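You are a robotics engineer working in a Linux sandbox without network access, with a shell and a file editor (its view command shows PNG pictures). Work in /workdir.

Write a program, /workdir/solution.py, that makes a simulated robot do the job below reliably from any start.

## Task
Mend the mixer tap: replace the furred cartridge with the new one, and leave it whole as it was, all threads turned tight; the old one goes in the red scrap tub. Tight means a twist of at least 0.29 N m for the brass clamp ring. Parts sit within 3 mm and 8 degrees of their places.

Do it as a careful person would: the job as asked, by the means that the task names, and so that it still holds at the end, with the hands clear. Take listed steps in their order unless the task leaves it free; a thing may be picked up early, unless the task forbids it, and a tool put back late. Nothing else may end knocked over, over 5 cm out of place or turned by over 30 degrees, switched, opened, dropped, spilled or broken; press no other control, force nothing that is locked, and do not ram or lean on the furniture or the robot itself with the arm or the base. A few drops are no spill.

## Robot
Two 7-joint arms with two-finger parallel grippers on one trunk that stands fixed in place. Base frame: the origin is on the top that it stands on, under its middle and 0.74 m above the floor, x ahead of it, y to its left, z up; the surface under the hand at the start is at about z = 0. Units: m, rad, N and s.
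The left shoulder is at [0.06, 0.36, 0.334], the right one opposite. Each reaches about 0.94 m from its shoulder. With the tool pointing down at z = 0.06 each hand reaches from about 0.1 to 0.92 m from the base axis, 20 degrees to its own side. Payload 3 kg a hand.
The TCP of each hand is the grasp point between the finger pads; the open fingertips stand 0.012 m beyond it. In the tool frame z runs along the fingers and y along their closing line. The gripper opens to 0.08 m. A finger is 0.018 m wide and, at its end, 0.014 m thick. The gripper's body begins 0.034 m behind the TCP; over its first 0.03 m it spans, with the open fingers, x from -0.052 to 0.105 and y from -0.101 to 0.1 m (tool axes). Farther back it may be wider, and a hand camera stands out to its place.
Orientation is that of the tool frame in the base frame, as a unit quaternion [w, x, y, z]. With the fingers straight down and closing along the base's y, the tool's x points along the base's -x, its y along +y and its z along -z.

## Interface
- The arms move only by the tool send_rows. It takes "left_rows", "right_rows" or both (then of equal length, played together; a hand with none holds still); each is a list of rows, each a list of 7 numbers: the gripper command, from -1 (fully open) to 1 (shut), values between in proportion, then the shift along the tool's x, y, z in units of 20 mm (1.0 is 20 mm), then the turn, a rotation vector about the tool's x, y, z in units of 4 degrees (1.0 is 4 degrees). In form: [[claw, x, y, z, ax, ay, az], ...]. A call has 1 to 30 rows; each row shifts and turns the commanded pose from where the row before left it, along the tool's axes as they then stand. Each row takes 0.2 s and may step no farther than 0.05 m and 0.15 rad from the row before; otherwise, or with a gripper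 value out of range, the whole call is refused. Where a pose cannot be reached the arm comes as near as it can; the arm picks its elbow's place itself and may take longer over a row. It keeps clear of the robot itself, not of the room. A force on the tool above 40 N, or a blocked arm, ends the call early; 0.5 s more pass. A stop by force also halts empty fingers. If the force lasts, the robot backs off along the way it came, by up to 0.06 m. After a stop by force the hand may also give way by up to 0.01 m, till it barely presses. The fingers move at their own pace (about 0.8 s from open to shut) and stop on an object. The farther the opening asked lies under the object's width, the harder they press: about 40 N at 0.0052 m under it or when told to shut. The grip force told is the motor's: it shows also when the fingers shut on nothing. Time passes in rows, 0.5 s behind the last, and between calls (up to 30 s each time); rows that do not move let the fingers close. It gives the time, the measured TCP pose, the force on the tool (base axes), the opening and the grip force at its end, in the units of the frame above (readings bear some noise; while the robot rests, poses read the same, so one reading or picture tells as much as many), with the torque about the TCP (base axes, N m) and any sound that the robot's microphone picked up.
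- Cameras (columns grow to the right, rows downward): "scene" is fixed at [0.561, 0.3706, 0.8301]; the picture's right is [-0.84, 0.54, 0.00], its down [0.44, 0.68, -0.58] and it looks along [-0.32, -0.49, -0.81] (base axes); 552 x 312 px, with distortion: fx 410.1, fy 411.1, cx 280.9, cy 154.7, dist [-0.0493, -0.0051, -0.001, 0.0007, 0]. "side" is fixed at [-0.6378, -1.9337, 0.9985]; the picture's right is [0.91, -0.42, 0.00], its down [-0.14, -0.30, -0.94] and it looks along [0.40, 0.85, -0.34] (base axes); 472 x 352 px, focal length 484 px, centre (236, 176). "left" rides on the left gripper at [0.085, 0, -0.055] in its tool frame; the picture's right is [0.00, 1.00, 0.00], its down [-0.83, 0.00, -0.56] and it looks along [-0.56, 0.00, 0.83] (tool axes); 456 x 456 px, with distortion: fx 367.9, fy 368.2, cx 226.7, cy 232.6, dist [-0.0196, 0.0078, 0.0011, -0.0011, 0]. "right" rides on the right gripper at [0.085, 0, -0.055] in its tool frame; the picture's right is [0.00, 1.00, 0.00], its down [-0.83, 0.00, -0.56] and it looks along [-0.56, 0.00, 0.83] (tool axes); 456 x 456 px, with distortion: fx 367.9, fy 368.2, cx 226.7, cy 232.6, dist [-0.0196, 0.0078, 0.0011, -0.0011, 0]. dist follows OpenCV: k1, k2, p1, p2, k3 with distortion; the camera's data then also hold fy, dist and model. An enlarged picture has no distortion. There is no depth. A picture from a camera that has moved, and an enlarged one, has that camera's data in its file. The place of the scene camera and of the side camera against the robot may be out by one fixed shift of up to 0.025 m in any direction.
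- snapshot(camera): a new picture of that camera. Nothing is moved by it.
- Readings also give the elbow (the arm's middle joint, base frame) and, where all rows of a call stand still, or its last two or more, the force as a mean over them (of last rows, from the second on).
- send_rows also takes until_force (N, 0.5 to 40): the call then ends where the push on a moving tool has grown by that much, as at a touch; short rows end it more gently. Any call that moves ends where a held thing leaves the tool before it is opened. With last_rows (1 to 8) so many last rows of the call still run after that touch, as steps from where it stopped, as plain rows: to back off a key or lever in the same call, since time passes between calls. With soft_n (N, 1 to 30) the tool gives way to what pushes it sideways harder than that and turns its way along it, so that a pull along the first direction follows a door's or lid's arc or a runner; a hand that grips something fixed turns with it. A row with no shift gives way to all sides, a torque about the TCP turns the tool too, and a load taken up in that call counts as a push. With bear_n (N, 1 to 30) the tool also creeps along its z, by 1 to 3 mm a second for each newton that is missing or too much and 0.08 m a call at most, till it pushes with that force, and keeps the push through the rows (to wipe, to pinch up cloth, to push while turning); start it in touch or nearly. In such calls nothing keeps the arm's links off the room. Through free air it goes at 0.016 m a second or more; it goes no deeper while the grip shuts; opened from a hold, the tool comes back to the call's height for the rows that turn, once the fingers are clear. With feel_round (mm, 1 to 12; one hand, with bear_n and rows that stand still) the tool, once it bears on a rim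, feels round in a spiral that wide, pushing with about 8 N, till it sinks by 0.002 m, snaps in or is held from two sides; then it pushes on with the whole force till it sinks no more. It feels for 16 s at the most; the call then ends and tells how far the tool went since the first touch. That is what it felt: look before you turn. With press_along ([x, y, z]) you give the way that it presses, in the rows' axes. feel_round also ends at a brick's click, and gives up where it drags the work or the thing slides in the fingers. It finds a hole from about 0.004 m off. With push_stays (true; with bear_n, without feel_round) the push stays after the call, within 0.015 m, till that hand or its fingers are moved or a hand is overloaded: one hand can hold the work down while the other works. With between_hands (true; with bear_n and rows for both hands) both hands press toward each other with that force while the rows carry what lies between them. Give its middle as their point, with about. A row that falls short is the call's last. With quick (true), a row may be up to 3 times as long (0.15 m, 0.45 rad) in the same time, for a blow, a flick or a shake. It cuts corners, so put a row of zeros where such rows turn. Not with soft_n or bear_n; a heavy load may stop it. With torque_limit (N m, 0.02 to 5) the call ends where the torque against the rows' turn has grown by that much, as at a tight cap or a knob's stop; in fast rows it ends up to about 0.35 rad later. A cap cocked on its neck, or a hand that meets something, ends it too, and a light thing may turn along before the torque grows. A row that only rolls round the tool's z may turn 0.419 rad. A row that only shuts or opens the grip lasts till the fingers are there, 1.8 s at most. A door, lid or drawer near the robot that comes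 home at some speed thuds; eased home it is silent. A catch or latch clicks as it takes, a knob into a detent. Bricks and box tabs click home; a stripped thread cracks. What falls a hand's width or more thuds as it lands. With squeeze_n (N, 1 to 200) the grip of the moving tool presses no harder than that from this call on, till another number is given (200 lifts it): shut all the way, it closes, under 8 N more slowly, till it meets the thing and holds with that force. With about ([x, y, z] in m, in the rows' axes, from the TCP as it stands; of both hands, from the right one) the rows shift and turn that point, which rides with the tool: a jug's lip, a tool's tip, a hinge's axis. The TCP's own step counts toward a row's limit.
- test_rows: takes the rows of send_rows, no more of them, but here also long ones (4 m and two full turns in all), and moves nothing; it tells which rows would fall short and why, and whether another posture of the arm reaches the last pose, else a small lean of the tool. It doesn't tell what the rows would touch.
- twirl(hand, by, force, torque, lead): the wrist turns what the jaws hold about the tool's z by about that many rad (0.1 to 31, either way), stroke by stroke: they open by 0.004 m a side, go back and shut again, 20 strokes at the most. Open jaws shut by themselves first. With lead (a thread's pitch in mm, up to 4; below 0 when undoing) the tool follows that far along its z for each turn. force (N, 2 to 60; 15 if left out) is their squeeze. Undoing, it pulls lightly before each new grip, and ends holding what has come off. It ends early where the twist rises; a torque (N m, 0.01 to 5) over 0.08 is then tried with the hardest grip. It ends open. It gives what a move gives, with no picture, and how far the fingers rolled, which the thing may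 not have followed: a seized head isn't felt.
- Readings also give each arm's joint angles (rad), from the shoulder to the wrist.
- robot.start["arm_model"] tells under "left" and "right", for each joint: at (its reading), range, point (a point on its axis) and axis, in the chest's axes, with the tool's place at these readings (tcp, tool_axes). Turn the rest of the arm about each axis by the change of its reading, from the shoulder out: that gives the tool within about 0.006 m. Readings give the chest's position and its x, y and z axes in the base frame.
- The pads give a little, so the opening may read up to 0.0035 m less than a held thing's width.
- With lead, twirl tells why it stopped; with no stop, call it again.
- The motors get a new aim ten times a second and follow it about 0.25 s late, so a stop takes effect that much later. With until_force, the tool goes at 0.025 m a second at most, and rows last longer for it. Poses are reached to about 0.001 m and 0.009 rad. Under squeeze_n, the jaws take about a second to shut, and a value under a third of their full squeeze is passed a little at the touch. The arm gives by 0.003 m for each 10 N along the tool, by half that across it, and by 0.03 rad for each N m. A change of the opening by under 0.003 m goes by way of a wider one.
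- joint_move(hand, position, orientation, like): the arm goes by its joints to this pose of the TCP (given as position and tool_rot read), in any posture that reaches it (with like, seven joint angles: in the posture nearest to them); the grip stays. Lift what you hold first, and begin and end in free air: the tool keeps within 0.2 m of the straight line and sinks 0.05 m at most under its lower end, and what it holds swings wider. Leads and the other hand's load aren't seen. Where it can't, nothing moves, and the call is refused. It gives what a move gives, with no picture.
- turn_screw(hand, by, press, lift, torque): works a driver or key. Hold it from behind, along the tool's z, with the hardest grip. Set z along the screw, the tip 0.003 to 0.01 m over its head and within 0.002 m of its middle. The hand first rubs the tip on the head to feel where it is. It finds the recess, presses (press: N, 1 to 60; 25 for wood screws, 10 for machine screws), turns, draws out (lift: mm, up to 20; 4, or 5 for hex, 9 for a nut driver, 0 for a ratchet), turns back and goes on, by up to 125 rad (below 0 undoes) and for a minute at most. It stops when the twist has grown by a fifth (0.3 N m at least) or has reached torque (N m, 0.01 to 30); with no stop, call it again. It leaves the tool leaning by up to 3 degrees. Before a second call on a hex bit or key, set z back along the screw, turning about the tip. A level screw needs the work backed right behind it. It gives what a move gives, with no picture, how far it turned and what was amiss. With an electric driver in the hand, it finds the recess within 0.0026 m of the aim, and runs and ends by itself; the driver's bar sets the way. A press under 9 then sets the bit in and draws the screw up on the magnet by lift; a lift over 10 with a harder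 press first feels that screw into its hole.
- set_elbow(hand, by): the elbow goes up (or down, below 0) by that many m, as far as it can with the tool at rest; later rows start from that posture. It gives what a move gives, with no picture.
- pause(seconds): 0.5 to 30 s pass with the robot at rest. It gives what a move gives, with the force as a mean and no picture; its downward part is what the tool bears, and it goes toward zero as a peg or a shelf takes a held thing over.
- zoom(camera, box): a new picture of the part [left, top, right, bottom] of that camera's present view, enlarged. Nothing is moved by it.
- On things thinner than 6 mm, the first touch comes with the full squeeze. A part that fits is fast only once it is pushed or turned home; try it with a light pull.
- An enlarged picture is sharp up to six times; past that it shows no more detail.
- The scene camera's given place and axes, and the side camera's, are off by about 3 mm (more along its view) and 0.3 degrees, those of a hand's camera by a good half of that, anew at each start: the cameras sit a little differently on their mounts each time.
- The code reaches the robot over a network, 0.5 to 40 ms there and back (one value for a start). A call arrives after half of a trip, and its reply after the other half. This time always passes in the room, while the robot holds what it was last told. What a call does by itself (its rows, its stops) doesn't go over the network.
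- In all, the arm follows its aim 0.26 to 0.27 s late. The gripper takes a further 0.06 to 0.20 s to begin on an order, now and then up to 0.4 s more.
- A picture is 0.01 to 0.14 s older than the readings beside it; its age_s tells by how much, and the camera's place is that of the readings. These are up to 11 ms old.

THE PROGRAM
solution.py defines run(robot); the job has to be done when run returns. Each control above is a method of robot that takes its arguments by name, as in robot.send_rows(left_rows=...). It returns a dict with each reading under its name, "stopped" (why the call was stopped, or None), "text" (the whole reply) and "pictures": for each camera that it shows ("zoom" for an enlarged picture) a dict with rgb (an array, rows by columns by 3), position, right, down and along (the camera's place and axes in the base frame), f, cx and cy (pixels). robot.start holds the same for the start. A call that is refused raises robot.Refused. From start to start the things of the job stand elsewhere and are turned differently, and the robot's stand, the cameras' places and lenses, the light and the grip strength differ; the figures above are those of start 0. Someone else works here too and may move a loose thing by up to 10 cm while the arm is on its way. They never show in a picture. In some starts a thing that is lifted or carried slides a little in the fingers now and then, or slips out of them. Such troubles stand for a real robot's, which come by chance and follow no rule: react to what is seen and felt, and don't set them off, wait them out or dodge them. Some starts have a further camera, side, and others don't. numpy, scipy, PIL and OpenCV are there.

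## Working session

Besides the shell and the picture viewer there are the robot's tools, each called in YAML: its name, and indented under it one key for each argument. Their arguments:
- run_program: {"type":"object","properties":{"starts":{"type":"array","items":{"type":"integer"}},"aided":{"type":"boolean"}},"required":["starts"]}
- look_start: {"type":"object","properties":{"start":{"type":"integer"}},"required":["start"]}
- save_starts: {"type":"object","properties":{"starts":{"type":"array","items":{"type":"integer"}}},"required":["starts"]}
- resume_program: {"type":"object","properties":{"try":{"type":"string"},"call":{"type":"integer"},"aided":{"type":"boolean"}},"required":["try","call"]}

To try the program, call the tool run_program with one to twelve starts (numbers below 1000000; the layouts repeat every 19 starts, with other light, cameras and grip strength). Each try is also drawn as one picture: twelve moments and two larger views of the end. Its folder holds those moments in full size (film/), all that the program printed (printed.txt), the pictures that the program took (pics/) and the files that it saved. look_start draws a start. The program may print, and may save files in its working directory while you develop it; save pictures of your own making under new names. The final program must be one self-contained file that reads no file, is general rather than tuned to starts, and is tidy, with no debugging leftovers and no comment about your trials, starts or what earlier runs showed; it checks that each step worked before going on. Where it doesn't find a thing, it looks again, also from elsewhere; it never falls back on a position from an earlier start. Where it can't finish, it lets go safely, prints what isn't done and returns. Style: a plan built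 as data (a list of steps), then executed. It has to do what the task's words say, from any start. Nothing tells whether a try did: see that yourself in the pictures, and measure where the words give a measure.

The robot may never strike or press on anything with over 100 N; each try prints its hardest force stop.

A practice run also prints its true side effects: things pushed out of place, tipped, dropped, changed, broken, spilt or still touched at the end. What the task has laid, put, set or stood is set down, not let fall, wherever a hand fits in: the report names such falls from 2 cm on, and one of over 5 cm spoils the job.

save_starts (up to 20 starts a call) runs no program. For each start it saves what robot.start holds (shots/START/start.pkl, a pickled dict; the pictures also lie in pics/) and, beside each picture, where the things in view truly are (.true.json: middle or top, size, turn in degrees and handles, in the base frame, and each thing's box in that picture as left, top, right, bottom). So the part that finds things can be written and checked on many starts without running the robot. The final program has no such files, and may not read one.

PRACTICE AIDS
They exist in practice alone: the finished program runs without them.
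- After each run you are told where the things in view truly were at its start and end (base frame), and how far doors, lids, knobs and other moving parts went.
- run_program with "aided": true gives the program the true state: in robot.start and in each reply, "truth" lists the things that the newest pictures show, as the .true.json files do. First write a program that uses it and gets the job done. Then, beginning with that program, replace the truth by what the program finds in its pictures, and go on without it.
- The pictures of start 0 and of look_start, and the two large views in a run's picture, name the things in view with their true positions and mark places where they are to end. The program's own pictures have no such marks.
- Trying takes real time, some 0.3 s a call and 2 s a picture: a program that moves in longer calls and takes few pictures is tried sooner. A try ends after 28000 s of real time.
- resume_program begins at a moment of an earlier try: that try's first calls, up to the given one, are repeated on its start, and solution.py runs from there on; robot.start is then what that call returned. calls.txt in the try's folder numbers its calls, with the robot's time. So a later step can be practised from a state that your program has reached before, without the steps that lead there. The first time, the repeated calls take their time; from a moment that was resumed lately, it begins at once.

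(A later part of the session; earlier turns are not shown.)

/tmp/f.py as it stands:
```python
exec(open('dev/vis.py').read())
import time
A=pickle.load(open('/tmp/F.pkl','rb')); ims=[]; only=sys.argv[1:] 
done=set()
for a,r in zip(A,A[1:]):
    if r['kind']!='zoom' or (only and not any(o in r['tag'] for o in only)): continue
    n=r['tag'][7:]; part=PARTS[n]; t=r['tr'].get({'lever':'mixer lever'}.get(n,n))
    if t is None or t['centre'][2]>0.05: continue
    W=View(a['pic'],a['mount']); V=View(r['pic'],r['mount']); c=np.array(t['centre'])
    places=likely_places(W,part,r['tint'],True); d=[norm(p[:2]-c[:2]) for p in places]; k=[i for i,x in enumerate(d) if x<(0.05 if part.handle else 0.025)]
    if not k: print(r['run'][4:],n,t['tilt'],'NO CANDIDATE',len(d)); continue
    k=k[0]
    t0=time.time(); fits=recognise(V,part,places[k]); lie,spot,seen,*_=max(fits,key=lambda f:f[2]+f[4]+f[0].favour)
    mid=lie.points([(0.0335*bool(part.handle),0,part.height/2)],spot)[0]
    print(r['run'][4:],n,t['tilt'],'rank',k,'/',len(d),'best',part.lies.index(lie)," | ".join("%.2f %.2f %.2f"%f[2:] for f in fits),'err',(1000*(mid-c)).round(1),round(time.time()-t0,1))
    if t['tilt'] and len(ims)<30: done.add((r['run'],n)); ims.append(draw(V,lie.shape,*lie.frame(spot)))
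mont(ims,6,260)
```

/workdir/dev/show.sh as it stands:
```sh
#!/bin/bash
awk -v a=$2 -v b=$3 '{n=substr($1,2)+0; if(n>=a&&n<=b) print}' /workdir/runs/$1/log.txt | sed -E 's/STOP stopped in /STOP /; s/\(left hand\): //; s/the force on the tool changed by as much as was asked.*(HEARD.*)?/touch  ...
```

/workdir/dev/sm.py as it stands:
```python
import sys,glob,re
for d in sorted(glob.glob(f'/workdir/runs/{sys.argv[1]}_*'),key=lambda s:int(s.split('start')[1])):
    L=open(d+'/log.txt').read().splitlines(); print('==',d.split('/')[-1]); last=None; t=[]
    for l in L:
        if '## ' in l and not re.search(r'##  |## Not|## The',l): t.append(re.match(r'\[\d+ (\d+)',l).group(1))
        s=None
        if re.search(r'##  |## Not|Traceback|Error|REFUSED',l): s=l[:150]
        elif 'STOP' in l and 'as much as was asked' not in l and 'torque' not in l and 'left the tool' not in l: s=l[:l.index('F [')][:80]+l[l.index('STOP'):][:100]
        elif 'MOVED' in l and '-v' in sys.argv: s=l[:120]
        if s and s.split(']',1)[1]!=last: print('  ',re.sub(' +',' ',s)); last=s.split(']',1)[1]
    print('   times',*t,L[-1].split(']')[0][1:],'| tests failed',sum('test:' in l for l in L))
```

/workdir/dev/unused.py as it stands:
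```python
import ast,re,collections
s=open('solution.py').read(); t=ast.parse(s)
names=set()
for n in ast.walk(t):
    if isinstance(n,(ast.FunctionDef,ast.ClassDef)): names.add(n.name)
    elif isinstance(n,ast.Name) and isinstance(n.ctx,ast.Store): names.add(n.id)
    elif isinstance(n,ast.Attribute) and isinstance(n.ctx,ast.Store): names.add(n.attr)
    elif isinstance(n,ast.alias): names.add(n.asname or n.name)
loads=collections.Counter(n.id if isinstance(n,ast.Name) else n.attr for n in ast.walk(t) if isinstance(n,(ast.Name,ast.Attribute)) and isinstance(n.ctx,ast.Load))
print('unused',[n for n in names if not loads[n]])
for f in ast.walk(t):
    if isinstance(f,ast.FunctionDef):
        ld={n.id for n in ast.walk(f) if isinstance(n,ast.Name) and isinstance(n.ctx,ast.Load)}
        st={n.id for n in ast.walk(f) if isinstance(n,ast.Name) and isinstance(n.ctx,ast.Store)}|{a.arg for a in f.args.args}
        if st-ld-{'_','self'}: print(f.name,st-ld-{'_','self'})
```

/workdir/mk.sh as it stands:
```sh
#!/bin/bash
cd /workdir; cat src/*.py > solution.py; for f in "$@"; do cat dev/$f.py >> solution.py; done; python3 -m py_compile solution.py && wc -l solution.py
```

```bash
cd /workdir; ls runs | tail -3; dev/show.sh 044_start62 0 60 230 | grep -v test: | head -70
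```

```text
042_start79
042_start80
044_start62
[0 0s] gap 0.0226 [ 0.3407 0.0994 0.1503 -42.5605 0.2135 -0.0832]
[0 0s] ## unscrew
[1 234s] send 3 [0.3398 0.099 0.1632] [-42.6 0.2 -0.1] F [0.6, 0.1, -1.7] T -0.03 gap 0.0226 
[2 235s] send 4 [0.3398 0.0991 0.1631] [-42.6 0.2 -0.1] F [-0.2, 0.23, -0.97] T 0.02 gap 0.0226 
[3 237s] send 30 {'until_force': 3} [0.3397 0.099 0.1533] [-42.6 0.3 0. ] F [-1.1, 0.4, -0.1] T 0.0 gap 0.0226 STOP row 7 touch 
[3 237s] ## the brass clamp ring has left the fingers
[4 238s] send 1 fingers [0.3399 0.098 0.1534] [-42.6 0.2 -0.1] F [-0.05, 0.54, -0.16] T -0.04 gap 0.0477 
[6 241s] send 10 {'until_force': 20} [0.3401 0.0984 0.2006] [-42.6 0.2 -0.1] F [-0.1, 0.3, 0.1] T 0.01 gap 0.0477 
[8 242s] send 1 [0.3405 0.1001 0.2005] [-43.2 0.2 -0.1] F [-0.4, 0.5, -0.1] T -0.01 gap 0.0477 
[9 242s] send 2 [0.3405 0.1001 0.2005] [-43.1 0.2 -0.1] F [-0.08, 0.26, 0.18] T 0.04 gap 0.0477 
[11 242s] recognise_lean brass clamp ring None (array([ 0.34, 0.1 , 0.11, -133. ]), 0)
[11 242s] measure_on_tap brass clamp ring rise 4.6 seen 0.82 true (array([ 0.34, 0.1 , 0.11, -133. ]), 0)
[12 244s] send 1 fingers [0.3404 0.1002 0.2005] [-43.1 -0.2 -0.3] F [-0.07, -0.3, 0.06] T -0.03 gap 0.0675 
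[14 245s] send 3 [0.3406 0.0989 0.1444] [-43.2 -0.2 0.1] F [-0.3, -0.1, 0.5] T -0.01 gap 0.0675 
[15 246s] send 1 [0.3398 0.1001 0.1441] [-42.6 0. -0.3] F [-0.3, -1.1, 0.6] T 0.02 gap 0.0675 
[16 247s] send 4 {'until_force': 4} [0.3397 0.1003 0.1273] [-42.6 0. -0.3] F [-0.3, 0.8, -0.5] T -0.01 gap 0.0675 
[17 248s] send 1 [0.3396 0.1003 0.1263] [-42.6 0. -0.3] F [0.7, -0.2, -0.1] T 0.0 gap 0.0675 
[18 250s] send 1 fingers [0.3397 0.1003 0.1263] [-42.6 0. -0.3] F [-0.19, 0.08, 0.21] T 0.02 gap 0.0469 ('gf', 26.9) 
[22 250s] window (np.float64(-176.8385548299002), np.float64(66.1614451700998))
[23 251s] send 1 fingers [0.3397 0.1003 0.1262] [-42.6 0. -0.3] F [-0.1, 0.14, 0.18] T 0.04 gap 0.0589 
[24 253s] send 4 [0.3388 0.1007 0.127 ] [-117.9 -0.2 0. ] F [-0.5, -0.9, 0.3] T 0.0 gap 0.0589 
[25 254s] send 1 [0.341 0.1014 0.126 ] [-117.7 -0.2 0.1] F [0.5, -0.5, 0.1] T -0.02 gap 0.0589 
[26 254s] send 1 [0.3392 0.0997 0.125 ] [-117.7 0.2 -0.3] F [-0.6, -0.5, 0.3] T 0.0 gap 0.0589 
[27 255s] send 1 [0.3404 0.1 0.1259] [-117.7 0.2 -0.3] F [0.2, 0.2, 0.0] T -0.02 gap 0.0589 
[28 257s] send 1 fingers [0.3401 0.1003 0.1258] [-117.7 -0.1 -0.1] F [-2.23, 0.09, 0.56] T 0.01 gap 0.0486 ('gf', 27.0) 
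[29 260s] send 14 [0.3409 0.1003 0.1264] [18.8 -0.3 0.2] F [0.3, -0.3, 0.1] T 0.03 gap 0.0474 STOP row 14 the force on the tool passed its limit at 40 N (the readings are from after the stop); the commanded pose is now the measure
[30 261s] send 5 {'until_force': 8} [0.3408 0.1003 0.1264] [18.6 -0.4 0.2] F [-0.8, 0.2, 0.1] T 0.0 gap 0.0474 STOP row 4 touch 
[31 262s] send 1 fingers [0.3408 0.1002 0.1264] [18.9 -0.2 0.1] F [-0.29, -0.18, -0.4] T 0.01 gap 0.0593 
[32 264s] send 7 [0.3413 0.0996 0.1262] [-118.3 -0.6 0.4] F [-0.2, 0.4, 0.5] T 0.02 gap 0.0593 q[-1. 0.8 1.5 2.7 -1.2 0.9 -0.5] 
[33 265s] send 1 [0.3406 0.0993 0.1275] [-117.7 -0.4 -0.1] F [0.1, 1.1, 0.2] T -0.01 gap 0.0593 
[34 266s] send 1 [0.3398 0.1012 0.1263] [-117.7 -0. 0.3] F [-1.0, -0.2, -0.3] T 0.01 gap 0.0593 
[35 266s] send 1 [0.3402 0.1002 0.1272] [-117.7 -0. 0.3] F [0.9, -1.3, 0.5] T 0.0 gap 0.0593 
[36 268s] send 1 fingers [0.3404 0.1 0.1272] [-117.7 0.1 -0.4] F [-0.08, 0.15, 0.02] T 0.0 gap 0.0483 ('gf', 27.2) 
[37 271s] send 14 [0.34 0.1001 0.1273] [32.2 0.1 -0.1] F [-3.0, -0.9, 4.2] T 0.0 gap 0.0483 q[-1. 0.3 1.6 2.7 -0.7 0.5 1.8] 
[38 273s] send 5 {'until_force': 8} [0.3398 0.1004 0.1325] [32. 0.1 0. ] F [-0.8, 0.0, -1.5] T 0.0 gap 0.0483 
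[39 275s] send 7 [0.3403 0.0996 0.1315] [-43. 0.3 -0.1] F [0.3, -0.6, 0.2] T 0.0 gap 0.0482 q[-1. 0.6 1.6 2.7 -1. 0.7 0.7] 
[40 277s] send 10 {'until_force': 25} [0.3399 0.0997 0.1509] [-42.8 0.3 -0.1] F [0.2, 0.0, -1.3] T 0.0 gap 0.0482 
[41 279s] send 3 [0.3404 0.0991 0.163 ] [-42.8 0.3 -0.1] F [0.3, 0.4, -0.7] T 0.01 gap 0.0482 
[42 280s] send 3 [0.34 0.099 0.1988] [-42.8 0.3 -0.1] F [0.3, -0.2, -0.4] T -0.03 gap 0.0482 
[44 285s] send 18 [0.6407 0.4586 0.3421] [-0.1 -0.1 0. ] F [-0.1, 0.2, -0.2] T -0.03 gap 0.0482 q[-1.4 0.9 1.6 1.8 -0.9 1.5 0.4] 
[45 288s] send 11 [0.6415 0.4612 0.0771] [-0.1 -0.1 0. ] F [-0.4, 0.5, -0.7] T -0.01 gap 0.0482 q[-1.3 1.1 1.2 2. -1.3 1.1 0.5] 
[46 289s] send 2 [0.6412 0.4613 0.0775] [-0.1 -0.1 0. ] F [-0.13, 0.0, -0.4] T 0.0 gap 0.0482 
[47 289s] measure_in_hand brass clamp ring shift [-0.9 0. 1.7] seen 1.0 true [-0.1 -0.3 2. ] 128.1 tilt 0
[48 292s] send 11 {'until_force': 3.0} [0.6399 0.4602 0.0226] [-0.1 -0.1 -0.1] F [0.6, 0.3, -1.4] T -0.01 gap 0.0482 
[49 294s] send 16 {'until_force': 3.0} [0.6404 0.4602 0.0178] [-0.1 -0.1 -0.1] F [-0.3, -0.3, 0.1] T 0.02 gap 0.0482 STOP row 7 touch 
[50 295s] send 1 fingers [0.6404 0.4602 0.0177] [-0.1 -0.1 0. ] F [0.09, 0.14, 0.02] T 0.01 gap 0.065 
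[51 296s] send 3 [0.6402 0.4602 0.0299] [-0.1 -0.1 0. ] F [-0.1, -0.8, 0.2] T 0.01 gap 0.065 
[52 297s] send 3 [0.6408 0.4612 0.0665] [-0.1 -0.1 0. ] F [-0.1, -0.1, -0.4] T 0.02 gap 0.065 
[52 297s] ## put the furred cartridge in the scrap tub
```

View /workdir/runs/044_start62/film.png

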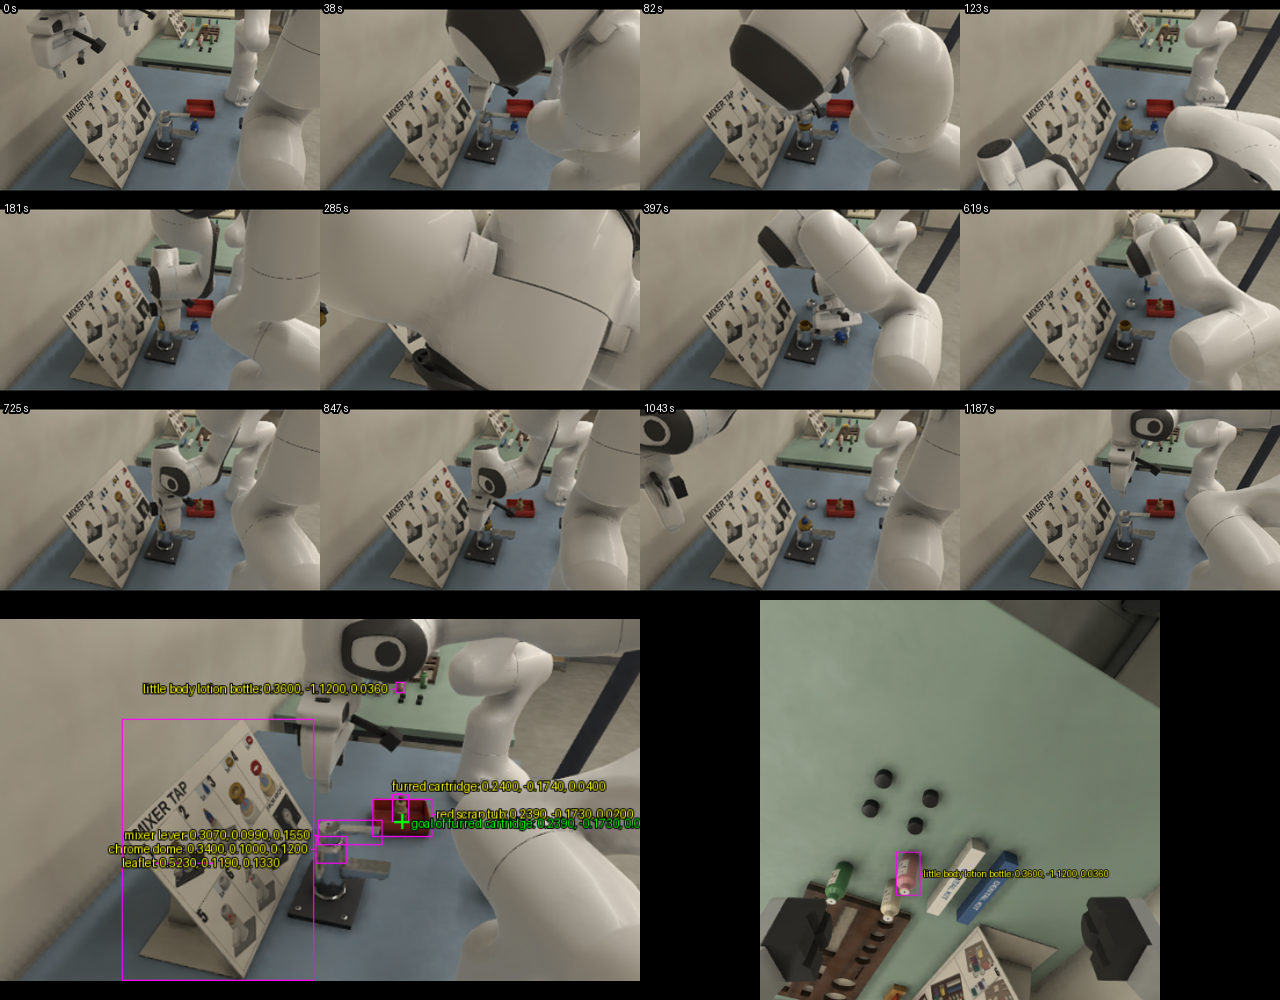

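```bash
cd /workdir && ./mk.sh && awk 'length>120' solution.py; python3 dev/unused.py; cp -r src src_045; grep -n -i -E "truth|open\(|pickle|trial|start [0-9]|earlier|debug" solution.py | grep -v "hand.open\|def open\|self.open\|is_open"; python3 dev/sm.py 044 -v | cut -c1-200 | head -20
```

```text
2132 solution.py
unused ['__init__', 'run', '_', '__post_init__']
796:        trials = state + grid * share * spans
797:        nearness = 1 - 0.03 * np.mean((trials / spans) ** 2, axis=1)
799:        state = trials[scores.argmax()]
== 044_start62
   [3 237s] ## the brass clamp ring has left the fingers
   [29 260s] send 14 [0.3409 0.1003 0.1264] [18.8 -0.3 0.2] STOP stopped in row 14 (left hand): the force on the tool passed its limit at 40 N (the readings are
   [130 367s] ## the new cartridge has left the fingers
   [626 505s] MOVED new cartridge [0.316, -0.335, 0.02] -> [0.297, -0.335, 0.018] -120.0 tilt 87
   [626 505s] ## stopped in row 23 (left hand): the held thing left the tool; the commanded pose is now the measured one
   [662 522s] REFUSED joint_move it found no way there; nothing moved
   [744 587s] MOVED new cartridge [0.315, -0.337, 0.016] -> [0.326, -0.352, 0.061] 1.0 tilt 8
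   [745 591s] MOVED new cartridge [0.326, -0.352, 0.061] -> [0.325, -0.352, 0.039] 1.0 tilt 8
   [746 592s] MOVED new cartridge [0.325, -0.352, 0.039] -> [0.331, -0.348, 0.036] -1.0 tilt 0
   [1237 1032s] ## tightened to 0.37 N m
   times 0 297 345 350 645 692 1038 1096 1144 1183 1360 1187s | tests failed 524
```

run_program:
  starts: [81,82,83,84,85,86,87,88,89,90,91,92]

```text
start 81: the program ran to its end; ended at 645 s after 531 calls; force stops 0; side effects: none; picture: runs/045_start81/film.png
truly, at the start (base frame, m): new cartridge middle [0.241, -0.013, 0.036], turned -158.0 degrees; chrome dome middle [0.34, 0.1, 0.12], turned -90.0 degrees; mixer lever middle [0.306, 0.1, 0.155], turned -90.0 degrees; red scrap tub top [0.239, -0.173, 0.004], turned -169.0 degrees; leaflet middle [0.523, 0.119, 0.133], turned -89.0 degrees
truly, at the end (base frame, m): new cartridge middle [0.339, 0.099, 0.117], turned -90.0 degrees; chrome dome middle [0.34, 0.1, 0.12], turned -90.0 degrees; mixer lever middle [0.307, 0.1, 0.155], turned -89.0 degrees; red scrap tub top [0.239, -0.173, 0.004], turned -169.0 degrees; leaflet middle [0.523, 0.119, 0.133], turned -89.0 degrees; red scrap tub middle [0.239, -0.173, 0.02], turned 11.0 degrees; little body lotion bottle middle [0.36, -1.12, 0.036], turned -90.0 degrees
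move the other arm out of the way
find the tap, the tub and the new cartridge
take off the lever
take off the chrome dome
take off the red stop ring
unscrew the brass clamp ring
put the furred cartridge in the scrap tub
look at the new cartridge
fit the new cartridge
set the brass clamp ring on its thread
tighten the brass clamp ring
  tightened to 0.41 N m
fit the red stop ring
fit the chrome dome
fit the lever
take the hand away
The tap is mended.

start 82: the program ran to its end; ended at 740 s after 668 calls; force stops 0; side effects: none; picture: runs/045_start82/film.png
truly, at the start (base frame, m): new cartridge middle [0.162, 0.054, 0.036], turned 84.0 degrees; chrome dome middle [0.06, -0.2, 0.12], turned 90.0 degrees; mixer lever middle [0.093, -0.2, 0.155], turned 90.0 degrees; red scrap tub top [0.345, -0.04, 0.004], turned -84.0 degrees; red scrap tub middle [0.345, -0.04, 0.02], turned 96.0 degrees
truly, at the end (base frame, m): new cartridge middle [0.062, -0.199, 0.117], turned 90.0 degrees; chrome dome middle [0.06, -0.2, 0.12], turned 90.0 degrees; mixer lever middle [0.093, -0.2, 0.155], turned 90.0 degrees; furred cartridge middle [0.347, -0.041, 0.04], turned 114.0 degrees; red scrap tub top [0.345, -0.04, 0.004], turned -84.0 degrees; leaflet middle [-0.204, -0.277, 0.133], turned 84.0 degrees; red scrap tub middle [0.345, -0.04, 0.02], turned 96.0 degrees
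move the other arm out of the way
find the tap, the tub and the new cartridge
take off the lever
take off the chrome dome
take off the red stop ring
unscrew the brass clamp ring
put the furred cartridge in the scrap tub
  the tub is no longer in its place
  the tub is no longer in its place
look at the new cartridge
fit the new cartridge
set the brass clamp ring on its thread
tighten the brass clamp ring
  tightened to 0.46 N m
fit the red stop ring
fit the chrome dome
fit the lever
take the hand away
The tap is mended.

start 83: the program ran to its end; ended at 677 s after 557 calls; force stops 0; side effects: none; picture: runs/045_start83/film.png
truly, at the start (base frame, m): new cartridge middle [0.209, -0.041, 0.036], turned 81.0 degrees; chrome dome middle [0.34, 0.0, 0.12], turned -90.0 degrees; mixer lever middle [0.306, 0.0, 0.155], turned -90.0 degrees; red scrap tub top [0.055, -0.16, 0.004], turned 96.0 degrees; leaflet middle [0.54, -0.044, 0.133], turned -107.0 degrees
truly, at the end (base frame, m): new cartridge middle [0.339, 0.0, 0.117], turned -90.0 degrees; chrome dome middle [0.34, 0.0, 0.12], turned -90.0 degrees; mixer lever middle [0.306, 0.0, 0.155], turned -90.0 degrees; furred cartridge middle [0.055, -0.16, 0.04], turned -128.0 degrees; red scrap tub top [0.055, -0.16, 0.004], turned 96.0 degrees; leaflet middle [0.54, -0.044, 0.133], turned -107.0 degrees; red scrap tub middle [0.055, -0.16, 0.02], turned -84.0 degrees
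move the other arm out of the way
find the tap, the tub and the new cartridge
take off the lever
take off the chrome dome
take off the red stop ring
unscrew the brass clamp ring
put the furred cartridge in the scrap tub
look at the new cartridge
fit the new cartridge
  the new cartridge has to be taken anew
set the brass clamp ring on its thread
tighten the brass clamp ring
  tightened to 0.45 N m
fit the red stop ring
fit the chrome dome
fit the lever
take the hand away
The tap is mended.

start 84: the program ran to its end; ended at 658 s after 580 calls; force stops 0; side effects: none; picture: runs/045_start84/film.png
truly, at the start (base frame, m): new cartridge middle [0.123, -0.042, 0.036], turned -95.0 degrees; chrome dome middle [0.01, -0.15, 0.12], turned 90.0 degrees; mixer lever middle [0.044, -0.15, 0.155], turned 90.0 degrees; red scrap tub top [0.295, 0.01, 0.004], turned -84.0 degrees; red scrap tub middle [0.295, 0.01, 0.02], turned 96.0 degrees
truly, at the end (base frame, m): new cartridge middle [0.011, -0.15, 0.117], turned 89.0 degrees; chrome dome middle [0.01, -0.15, 0.12], turned 88.0 degrees; mixer lever middle [0.044, -0.15, 0.155], turned 90.0 degrees; furred cartridge middle [0.297, 0.009, 0.04], turned 129.0 degrees; red scrap tub top [0.295, 0.01, 0.004], turned -84.0 degrees; leaflet middle [-0.262, -0.186, 0.133], turned 93.0 degrees; red scrap tub middle [0.295, 0.01, 0.02], turned 96.0 degrees
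move the other arm out of the way
find the tap, the tub and the new cartridge
take off the lever
take off the chrome dome
take off the red stop ring
unscrew the brass clamp ring
put the furred cartridge in the scrap tub
look at the new cartridge
fit the new cartridge
set the brass clamp ring on its thread
tighten the brass clamp ring
  tightened to 0.55 N m
fit the red stop ring
fit the chrome dome
fit the lever
take the hand away
The tap is mended.

start 85: the program ran to its end; ended at 613 s after 516 calls; force stops 0; side effects: none; picture: runs/045_start85/film.png
truly, at the start (base frame, m): new cartridge middle [0.371, -0.243, 0.036], turned 151.0 degrees; chrome dome middle [0.34, 0.0, 0.12], turned -90.0 degrees; mixer lever middle [0.306, 0.0, 0.155], turned -90.0 degrees; red scrap tub top [0.055, -0.16, 0.004], turned 96.0 degrees; leaflet middle [0.602, 0.012, 0.133], turned -83.0 degrees
truly, at the end (base frame, m): new cartridge middle [0.338, 0.0, 0.117], turned -90.0 degrees; chrome dome middle [0.34, 0.0, 0.12], turned -89.0 degrees; mixer lever middle [0.306, 0.0, 0.155], turned -90.0 degrees; red scrap tub top [0.055, -0.16, 0.004], turned 96.0 degrees; leaflet middle [0.602, 0.012, 0.133], turned -83.0 degrees; red scrap tub middle [0.055, -0.16, 0.02], turned -84.0 degrees
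move the other arm out of the way
find the tap, the tub and the new cartridge
take off the lever
take off the chrome dome
take off the red stop ring
unscrew the brass clamp ring
put the furred cartridge in the scrap tub
look at the new cartridge
fit the new cartridge
set the brass clamp ring on its thread
tighten the brass clamp ring
  tightened to 0.39 N m
fit the red stop ring
fit the chrome dome
fit the lever
take the hand away
The tap is mended.

start 86: the program ran to its end; ended at 664 s after 560 calls; force stops 0; side effects: none; picture: runs/045_start86/film.png
truly, at the start (base frame, m): new cartridge middle [0.253, -0.256, 0.036], turned -142.0 degrees; chrome dome middle [0.34, 0.0, 0.12], turned -90.0 degrees; mixer lever middle [0.306, 0.0, 0.155], turned -90.0 degrees; red scrap tub top [0.055, -0.16, 0.004], turned 96.0 degrees; leaflet middle [0.53, -0.093, 0.133], turned -89.0 degrees
truly, at the end (base frame, m): new cartridge middle [0.338, 0.0, 0.117], turned -89.0 degrees; chrome dome middle [0.34, 0.0, 0.12], turned -90.0 degrees; mixer lever middle [0.306, 0.0, 0.155], turned -90.0 degrees; furred cartridge middle [0.055, -0.161, 0.04], turned -129.0 degrees; red scrap tub top [0.055, -0.16, 0.004], turned 96.0 degrees; leaflet middle [0.53, -0.093, 0.133], turned -89.0 degrees; red scrap tub middle [0.055, -0.16, 0.02], turned -84.0 degrees
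move the other arm out of the way
find the tap, the tub and the new cartridge
take off the lever
take off the chrome dome
take off the red stop ring
unscrew the brass clamp ring
put the furred cartridge in the scrap tub
look at the new cartridge
fit the new cartridge
set the brass clamp ring on its thread
tighten the brass clamp ring
  tightened to 0.39 N m
fit the red stop ring
fit the chrome dome
fit the lever
  the fingers did not find the lever
take the hand away
The tap is mended.

start 87: the program ran to its end; ended at 979 s after 1544 calls; force stops 0; side effects: none; picture: runs/045_start87/film.png
truly, at the start (base frame, m): new cartridge middle [0.113, 0.078, 0.036], turned -152.0 degrees; chrome dome middle [0.01, -0.15, 0.12], turned 90.0 degrees; mixer lever middle [0.043, -0.15, 0.155], turned 90.0 degrees; red scrap tub top [0.295, 0.01, 0.004], turned -84.0 degrees
truly, at the end (base frame, m): new cartridge middle [0.011, -0.15, 0.117], turned 86.0 degrees; red stop ring middle [0.01, -0.15, 0.126], turned 75.0 degrees; chrome dome middle [0.01, -0.15, 0.12], turned 90.0 degrees; mixer lever middle [0.11, -0.156, 0.11], turned 86.0 degrees; furred cartridge middle [0.297, 0.008, 0.04], turned 130.0 degrees; red scrap tub top [0.295, 0.01, 0.004], turned -84.0 degrees; red scrap tub middle [0.295, 0.01, 0.02], turned 96.0 degrees
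move the other arm out of the way
find the tap, the tub and the new cartridge
take off the lever
  the lever has left the fingers
  the fingers did not find the lever
  the fingers did not find the lever
  the fingers did not find the lever
  the lever is nowhere to be seen
  the fingers did not find the lever
take off the chrome dome
  the fingers did not get round the chrome dome
  the fingers did not get round the chrome dome
  the fingers did not get round the chrome dome
take off the red stop ring
unscrew the brass clamp ring
put the furred cartridge in the scrap tub
look at the new cartridge
fit the new cartridge
  the fingers did not get round the new cartridge
set the brass clamp ring on its thread
tighten the brass clamp ring
  tightened to 0.42 N m
fit the red stop ring
fit the chrome dome
fit the lever
  no way to the lever
  no way to the lever
  no way to the lever
Not done: fit the lever; take the hand away

start 88: the program ran to its end; ended at 599 s after 498 calls; force stops 1, the hardest at 40 N; side effects: none; picture: runs/045_start88/film.png
truly, at the start (base frame, m): new cartridge middle [0.22, -0.116, 0.036], turned -130.0 degrees; chrome dome middle [0.34, 0.0, 0.12], turned -90.0 degrees; mixer lever middle [0.306, 0.0, 0.155], turned -90.0 degrees; red scrap tub top [0.055, -0.16, 0.004], turned 96.0 degrees; leaflet middle [0.589, 0.084, 0.133], turned -104.0 degrees
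truly, at the end (base frame, m): new cartridge middle [0.338, 0.0, 0.117], turned -90.0 degrees; chrome dome middle [0.34, 0.0, 0.12], turned -81.0 degrees; mixer lever middle [0.306, 0.0, 0.155], turned -90.0 degrees; furred cartridge middle [0.054, -0.161, 0.04], turned -126.0 degrees; red scrap tub top [0.055, -0.16, 0.004], turned 96.0 degrees; leaflet middle [0.589, 0.084, 0.133], turned -104.0 degrees; red scrap tub middle [0.055, -0.16, 0.02], turned -84.0 degrees
move the other arm out of the way
find the tap, the tub and the new cartridge
take off the lever
take off the chrome dome
take off the red stop ring
unscrew the brass clamp ring
put the furred cartridge in the scrap tub
look at the new cartridge
fit the new cartridge
set the brass clamp ring on its thread
tighten the brass clamp ring
  tightened to 0.42 N m
fit the red stop ring
fit the chrome dome
fit the lever
take the hand away
The tap is mended.

start 89: the program ran to its end; ended at 606 s after 493 calls; force stops 0; side effects: none; picture: runs/045_start89/film.png
truly, at the start (base frame, m): new cartridge middle [0.225, -0.09, 0.036], turned -7.0 degrees; chrome dome middle [0.34, 0.0, 0.12], turned -90.0 degrees; mixer lever middle [0.306, 0.0, 0.155], turned -90.0 degrees; red scrap tub top [0.055, -0.16, 0.004], turned 96.0 degrees; leaflet middle [0.622, -0.052, 0.133], turned -95.0 degrees
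truly, at the end (base frame, m): new cartridge middle [0.338, 0.001, 0.117], turned -91.0 degrees; chrome dome middle [0.34, 0.0, 0.12], turned -90.0 degrees; mixer lever middle [0.307, 0.0, 0.155], turned -90.0 degrees; furred cartridge middle [0.055, -0.16, 0.04], turned -129.0 degrees; red scrap tub top [0.055, -0.16, 0.004], turned 96.0 degrees; leaflet middle [0.622, -0.052, 0.133], turned -95.0 degrees; red scrap tub middle [0.055, -0.16, 0.02], turned -84.0 degrees
move the other arm out of the way
find the tap, the tub and the new cartridge
take off the lever
take off the chrome dome
take off the red stop ring
unscrew the brass clamp ring
put the furred cartridge in the scrap tub
look at the new cartridge
fit the new cartridge
set the brass clamp ring on its thread
tighten the brass clamp ring
  tightened to 0.47 N m
fit the red stop ring
fit the chrome dome
fit the lever
take the hand away
The tap is mended.

start 90: the program ran to its end; ended at 620 s after 529 calls; force stops 0; side effects: none; picture: runs/045_start90/film.png
truly, at the start (base frame, m): new cartridge middle [0.263, -0.238, 0.036], turned -141.0 degrees; chrome dome middle [0.34, 0.0, 0.12], turned -90.0 degrees; mixer lever middle [0.306, 0.0, 0.155], turned -90.0 degrees; red scrap tub top [0.055, -0.16, 0.004], turned 96.0 degrees; leaflet middle [0.556, 0.098, 0.133], turned -99.0 degrees
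truly, at the end (base frame, m): new cartridge middle [0.339, 0.0, 0.117], turned -89.0 degrees; chrome dome middle [0.34, 0.0, 0.12], turned -90.0 degrees; mixer lever middle [0.306, 0.0, 0.155], turned -90.0 degrees; furred cartridge middle [0.053, -0.16, 0.04], turned -129.0 degrees; red scrap tub top [0.055, -0.16, 0.004], turned 96.0 degrees; leaflet middle [0.556, 0.098, 0.133], turned -99.0 degrees; red scrap tub middle [0.055, -0.16, 0.02], turned -84.0 degrees
move the other arm out of the way
find the tap, the tub and the new cartridge
take off the lever
take off the chrome dome
take off the red stop ring
unscrew the brass clamp ring
put the furred cartridge in the scrap tub
look at the new cartridge
fit the new cartridge
set the brass clamp ring on its thread
tighten the brass clamp ring
  tightened to 0.49 N m
fit the red stop ring
fit the chrome dome
fit the lever
take the hand away
The tap is mended.

start 91: the program ran to its end; ended at 591 s after 501 calls; force stops 0; side effects: none; picture: runs/045_start91/film.png
truly, at the start (base frame, m): new cartridge middle [0.287, -0.201, 0.036], turned -59.0 degrees; chrome dome middle [0.34, 0.0, 0.12], turned -90.0 degrees; mixer lever middle [0.306, 0.0, 0.155], turned -90.0 degrees; red scrap tub top [0.055, -0.16, 0.004], turned 96.0 degrees; leaflet middle [0.565, 0.126, 0.133], turned -91.0 degrees
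truly, at the end (base frame, m): new cartridge middle [0.339, 0.001, 0.117], turned -90.0 degrees; chrome dome middle [0.34, 0.0, 0.12], turned -90.0 degrees; mixer lever middle [0.307, 0.0, 0.155], turned -89.0 degrees; furred cartridge middle [0.055, -0.159, 0.04], turned -128.0 degrees; red scrap tub top [0.055, -0.16, 0.004], turned 96.0 degrees; leaflet middle [0.565, 0.126, 0.133], turned -91.0 degrees; red scrap tub middle [0.055, -0.16, 0.02], turned -84.0 degrees
move the other arm out of the way
find the tap, the tub and the new cartridge
take off the lever
take off the chrome dome
take off the red stop ring
unscrew the brass clamp ring
put the furred cartridge in the scrap tub
look at the new cartridge
fit the new cartridge
set the brass clamp ring on its thread
tighten the brass clamp ring
  tightened to 0.41 N m
fit the red stop ring
fit the chrome dome
fit the lever
take the hand away
The tap is mended.

start 92: the program ran to its end; ended at 744 s after 590 calls; force stops 0; side effects: none; picture: runs/045_start92/film.png
truly, at the start (base frame, m): new cartridge middle [0.214, -0.228, 0.036], turned 3.0 degrees; chrome dome middle [0.34, 0.0, 0.12], turned -90.0 degrees; mixer lever middle [0.306, 0.0, 0.155], turned -90.0 degrees; red scrap tub top [0.055, -0.16, 0.004], turned 96.0 degrees; leaflet middle [0.52, 0.096, 0.133], turned -92.0 degrees
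truly, at the end (base frame, m): new cartridge middle [0.339, 0.0, 0.117], turned -91.0 degrees; chrome dome middle [0.34, 0.0, 0.12], turned -90.0 degrees; mixer lever middle [0.307, 0.0, 0.155], turned -89.0 degrees; furred cartridge middle [0.053, -0.16, 0.04], turned -128.0 degrees; red scrap tub top [0.055, -0.16, 0.004], turned 96.0 degrees; leaflet middle [0.52, 0.096, 0.133], turned -92.0 degrees; red scrap tub middle [0.055, -0.16, 0.02], turned -84.0 degrees
move the other arm out of the way
find the tap, the tub and the new cartridge
take off the lever
take off the chrome dome
take off the red stop ring
unscrew the brass clamp ring
put the furred cartridge in the scrap tub
look at the new cartridge
fit the new cartridge
set the brass clamp ring on its thread
tighten the brass clamp ring
  tightened to 0.42 N m
fit the red stop ring
fit the chrome dome
fit the lever
  the lever has left the fingers
take the hand away
The tap is mended.
```

View /workdir/runs/045_start87/film.png

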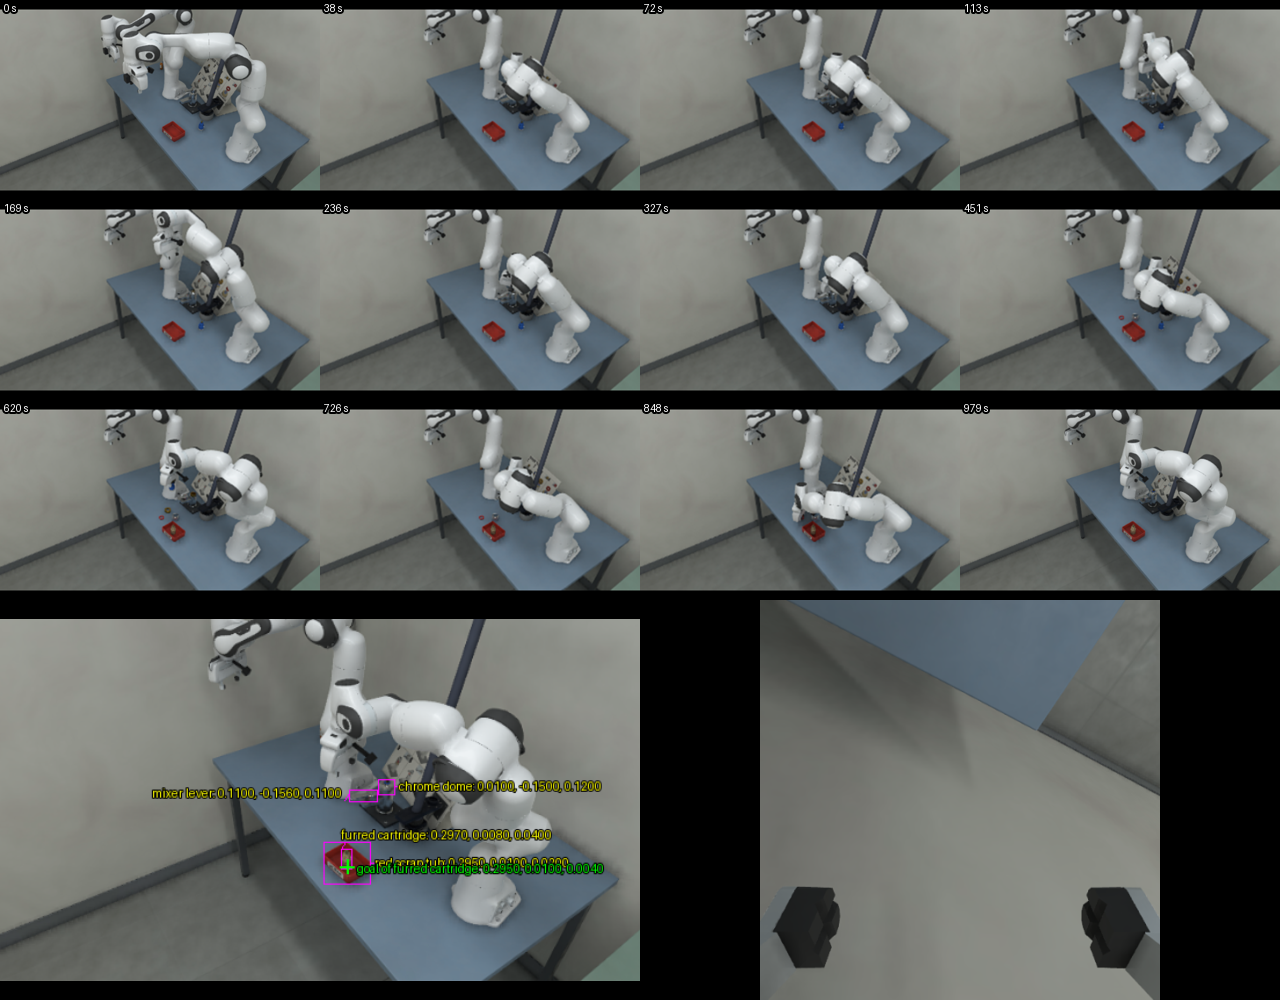

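```bash
cd /workdir; ls runs/045_start87/pics | grep png | tr '\n' ' ' | cut -c1-2500; echo; cat runs/045_start88/printed.txt | tail -5; grep -v "send_rows$\|test_rows$" runs/045_start88/calls.txt | tail -32 | tr '\n' ';'
```

```text
000_left.png 000_right.png 000_scene.png 000_side.png 005_left.png 008_left.png 012_left.png 013_zoom.png 018_left.png 019_zoom.png 023_left.png 024_zoom.png 029_left.png 030_zoom.png 034_left.png 035_zoom.png 058_left.png 059_zoom.png 076_left.png 077_zoom.png 099_left.png 100_zoom.png 128_left.png 129_zoom.png 133_left.png 134_zoom.png 135_zoom.png 137_zoom.png 138_zoom.png 139_zoom.png 141_zoom.png 146_left.png 147_zoom.png 148_zoom.png 149_zoom.png 150_zoom.png 152_zoom.png 153_zoom.png 157_left.png 160_left.png 161_zoom.png 162_zoom.png 163_zoom.png 165_zoom.png 166_zoom.png 167_zoom.png 171_left.png 172_zoom.png 173_zoom.png 174_zoom.png 175_zoom.png 176_zoom.png 178_zoom.png 181_left.png 182_zoom.png 183_zoom.png 184_zoom.png 186_zoom.png 187_zoom.png 188_zoom.png 192_left.png 206_left.png 207_zoom.png 227_left.png 228_zoom.png 232_left.png 233_zoom.png 234_zoom.png 236_zoom.png 237_zoom.png 238_zoom.png 239_zoom.png 244_left.png 245_zoom.png 246_zoom.png 247_zoom.png 248_zoom.png 249_zoom.png 250_zoom.png 254_left.png 257_left.png 258_zoom.png 259_zoom.png 260_zoom.png 262_zoom.png 263_zoom.png 266_left.png 267_zoom.png 268_zoom.png 269_zoom.png 270_zoom.png 272_zoom.png 273_zoom.png 322_left.png 344_left.png 425_left.png 435_left.png 453_left.png 455_left.png 465_left.png 467_left.png 471_left.png 472_zoom.png 483_left.png 484_zoom.png 672_left.png 673_zoom.png 694_left.png 704_left.png 705_zoom.png 711_left.png 712_zoom.png 724_left.png 736_left.png 737_zoom.png 883_left.png 884_zoom.png 890_left.png 891_zoom.png 903_left.png 913_left.png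 914_zoom.png 920_left.png 921_zoom.png 932_left.png 942_left.png 943_zoom.png 

fit the red stop ring
fit the chrome dome
fit the lever
take the hand away
The tap is mended.
217 273.7 s snapshot;219 274.7 s snapshot;223 277.5 s snapshot;224 277.6 s zoom;230 283.1 s snapshot;231 283.1 s zoom;243 295.9 s snapshot;253 313.5 s snapshot;254 313.5 s zoom;260 320.7 s snapshot;261 320.7 s zoom;272 333.9 s snapshot;282 351.9 s snapshot;283 351.9 s zoom;401 484.6 s snapshot;402 484.6 s zoom;408 490.9 s snapshot;409 490.9 s zoom;420 502.3 s snapshot;434 522.1 s snapshot;435 522.1 s zoom;441 527.5 s snapshot;442 527.5 s zoom;454 540.5 s snapshot;464 559.3 s snapshot;465 559.3 s zoom;471 566.4 s snapshot;472 566.5 s zoom;483 581.5 s snapshot;484 581.6 s zoom;492 594.7 s snapshot;493 594.8 s zoom;
```

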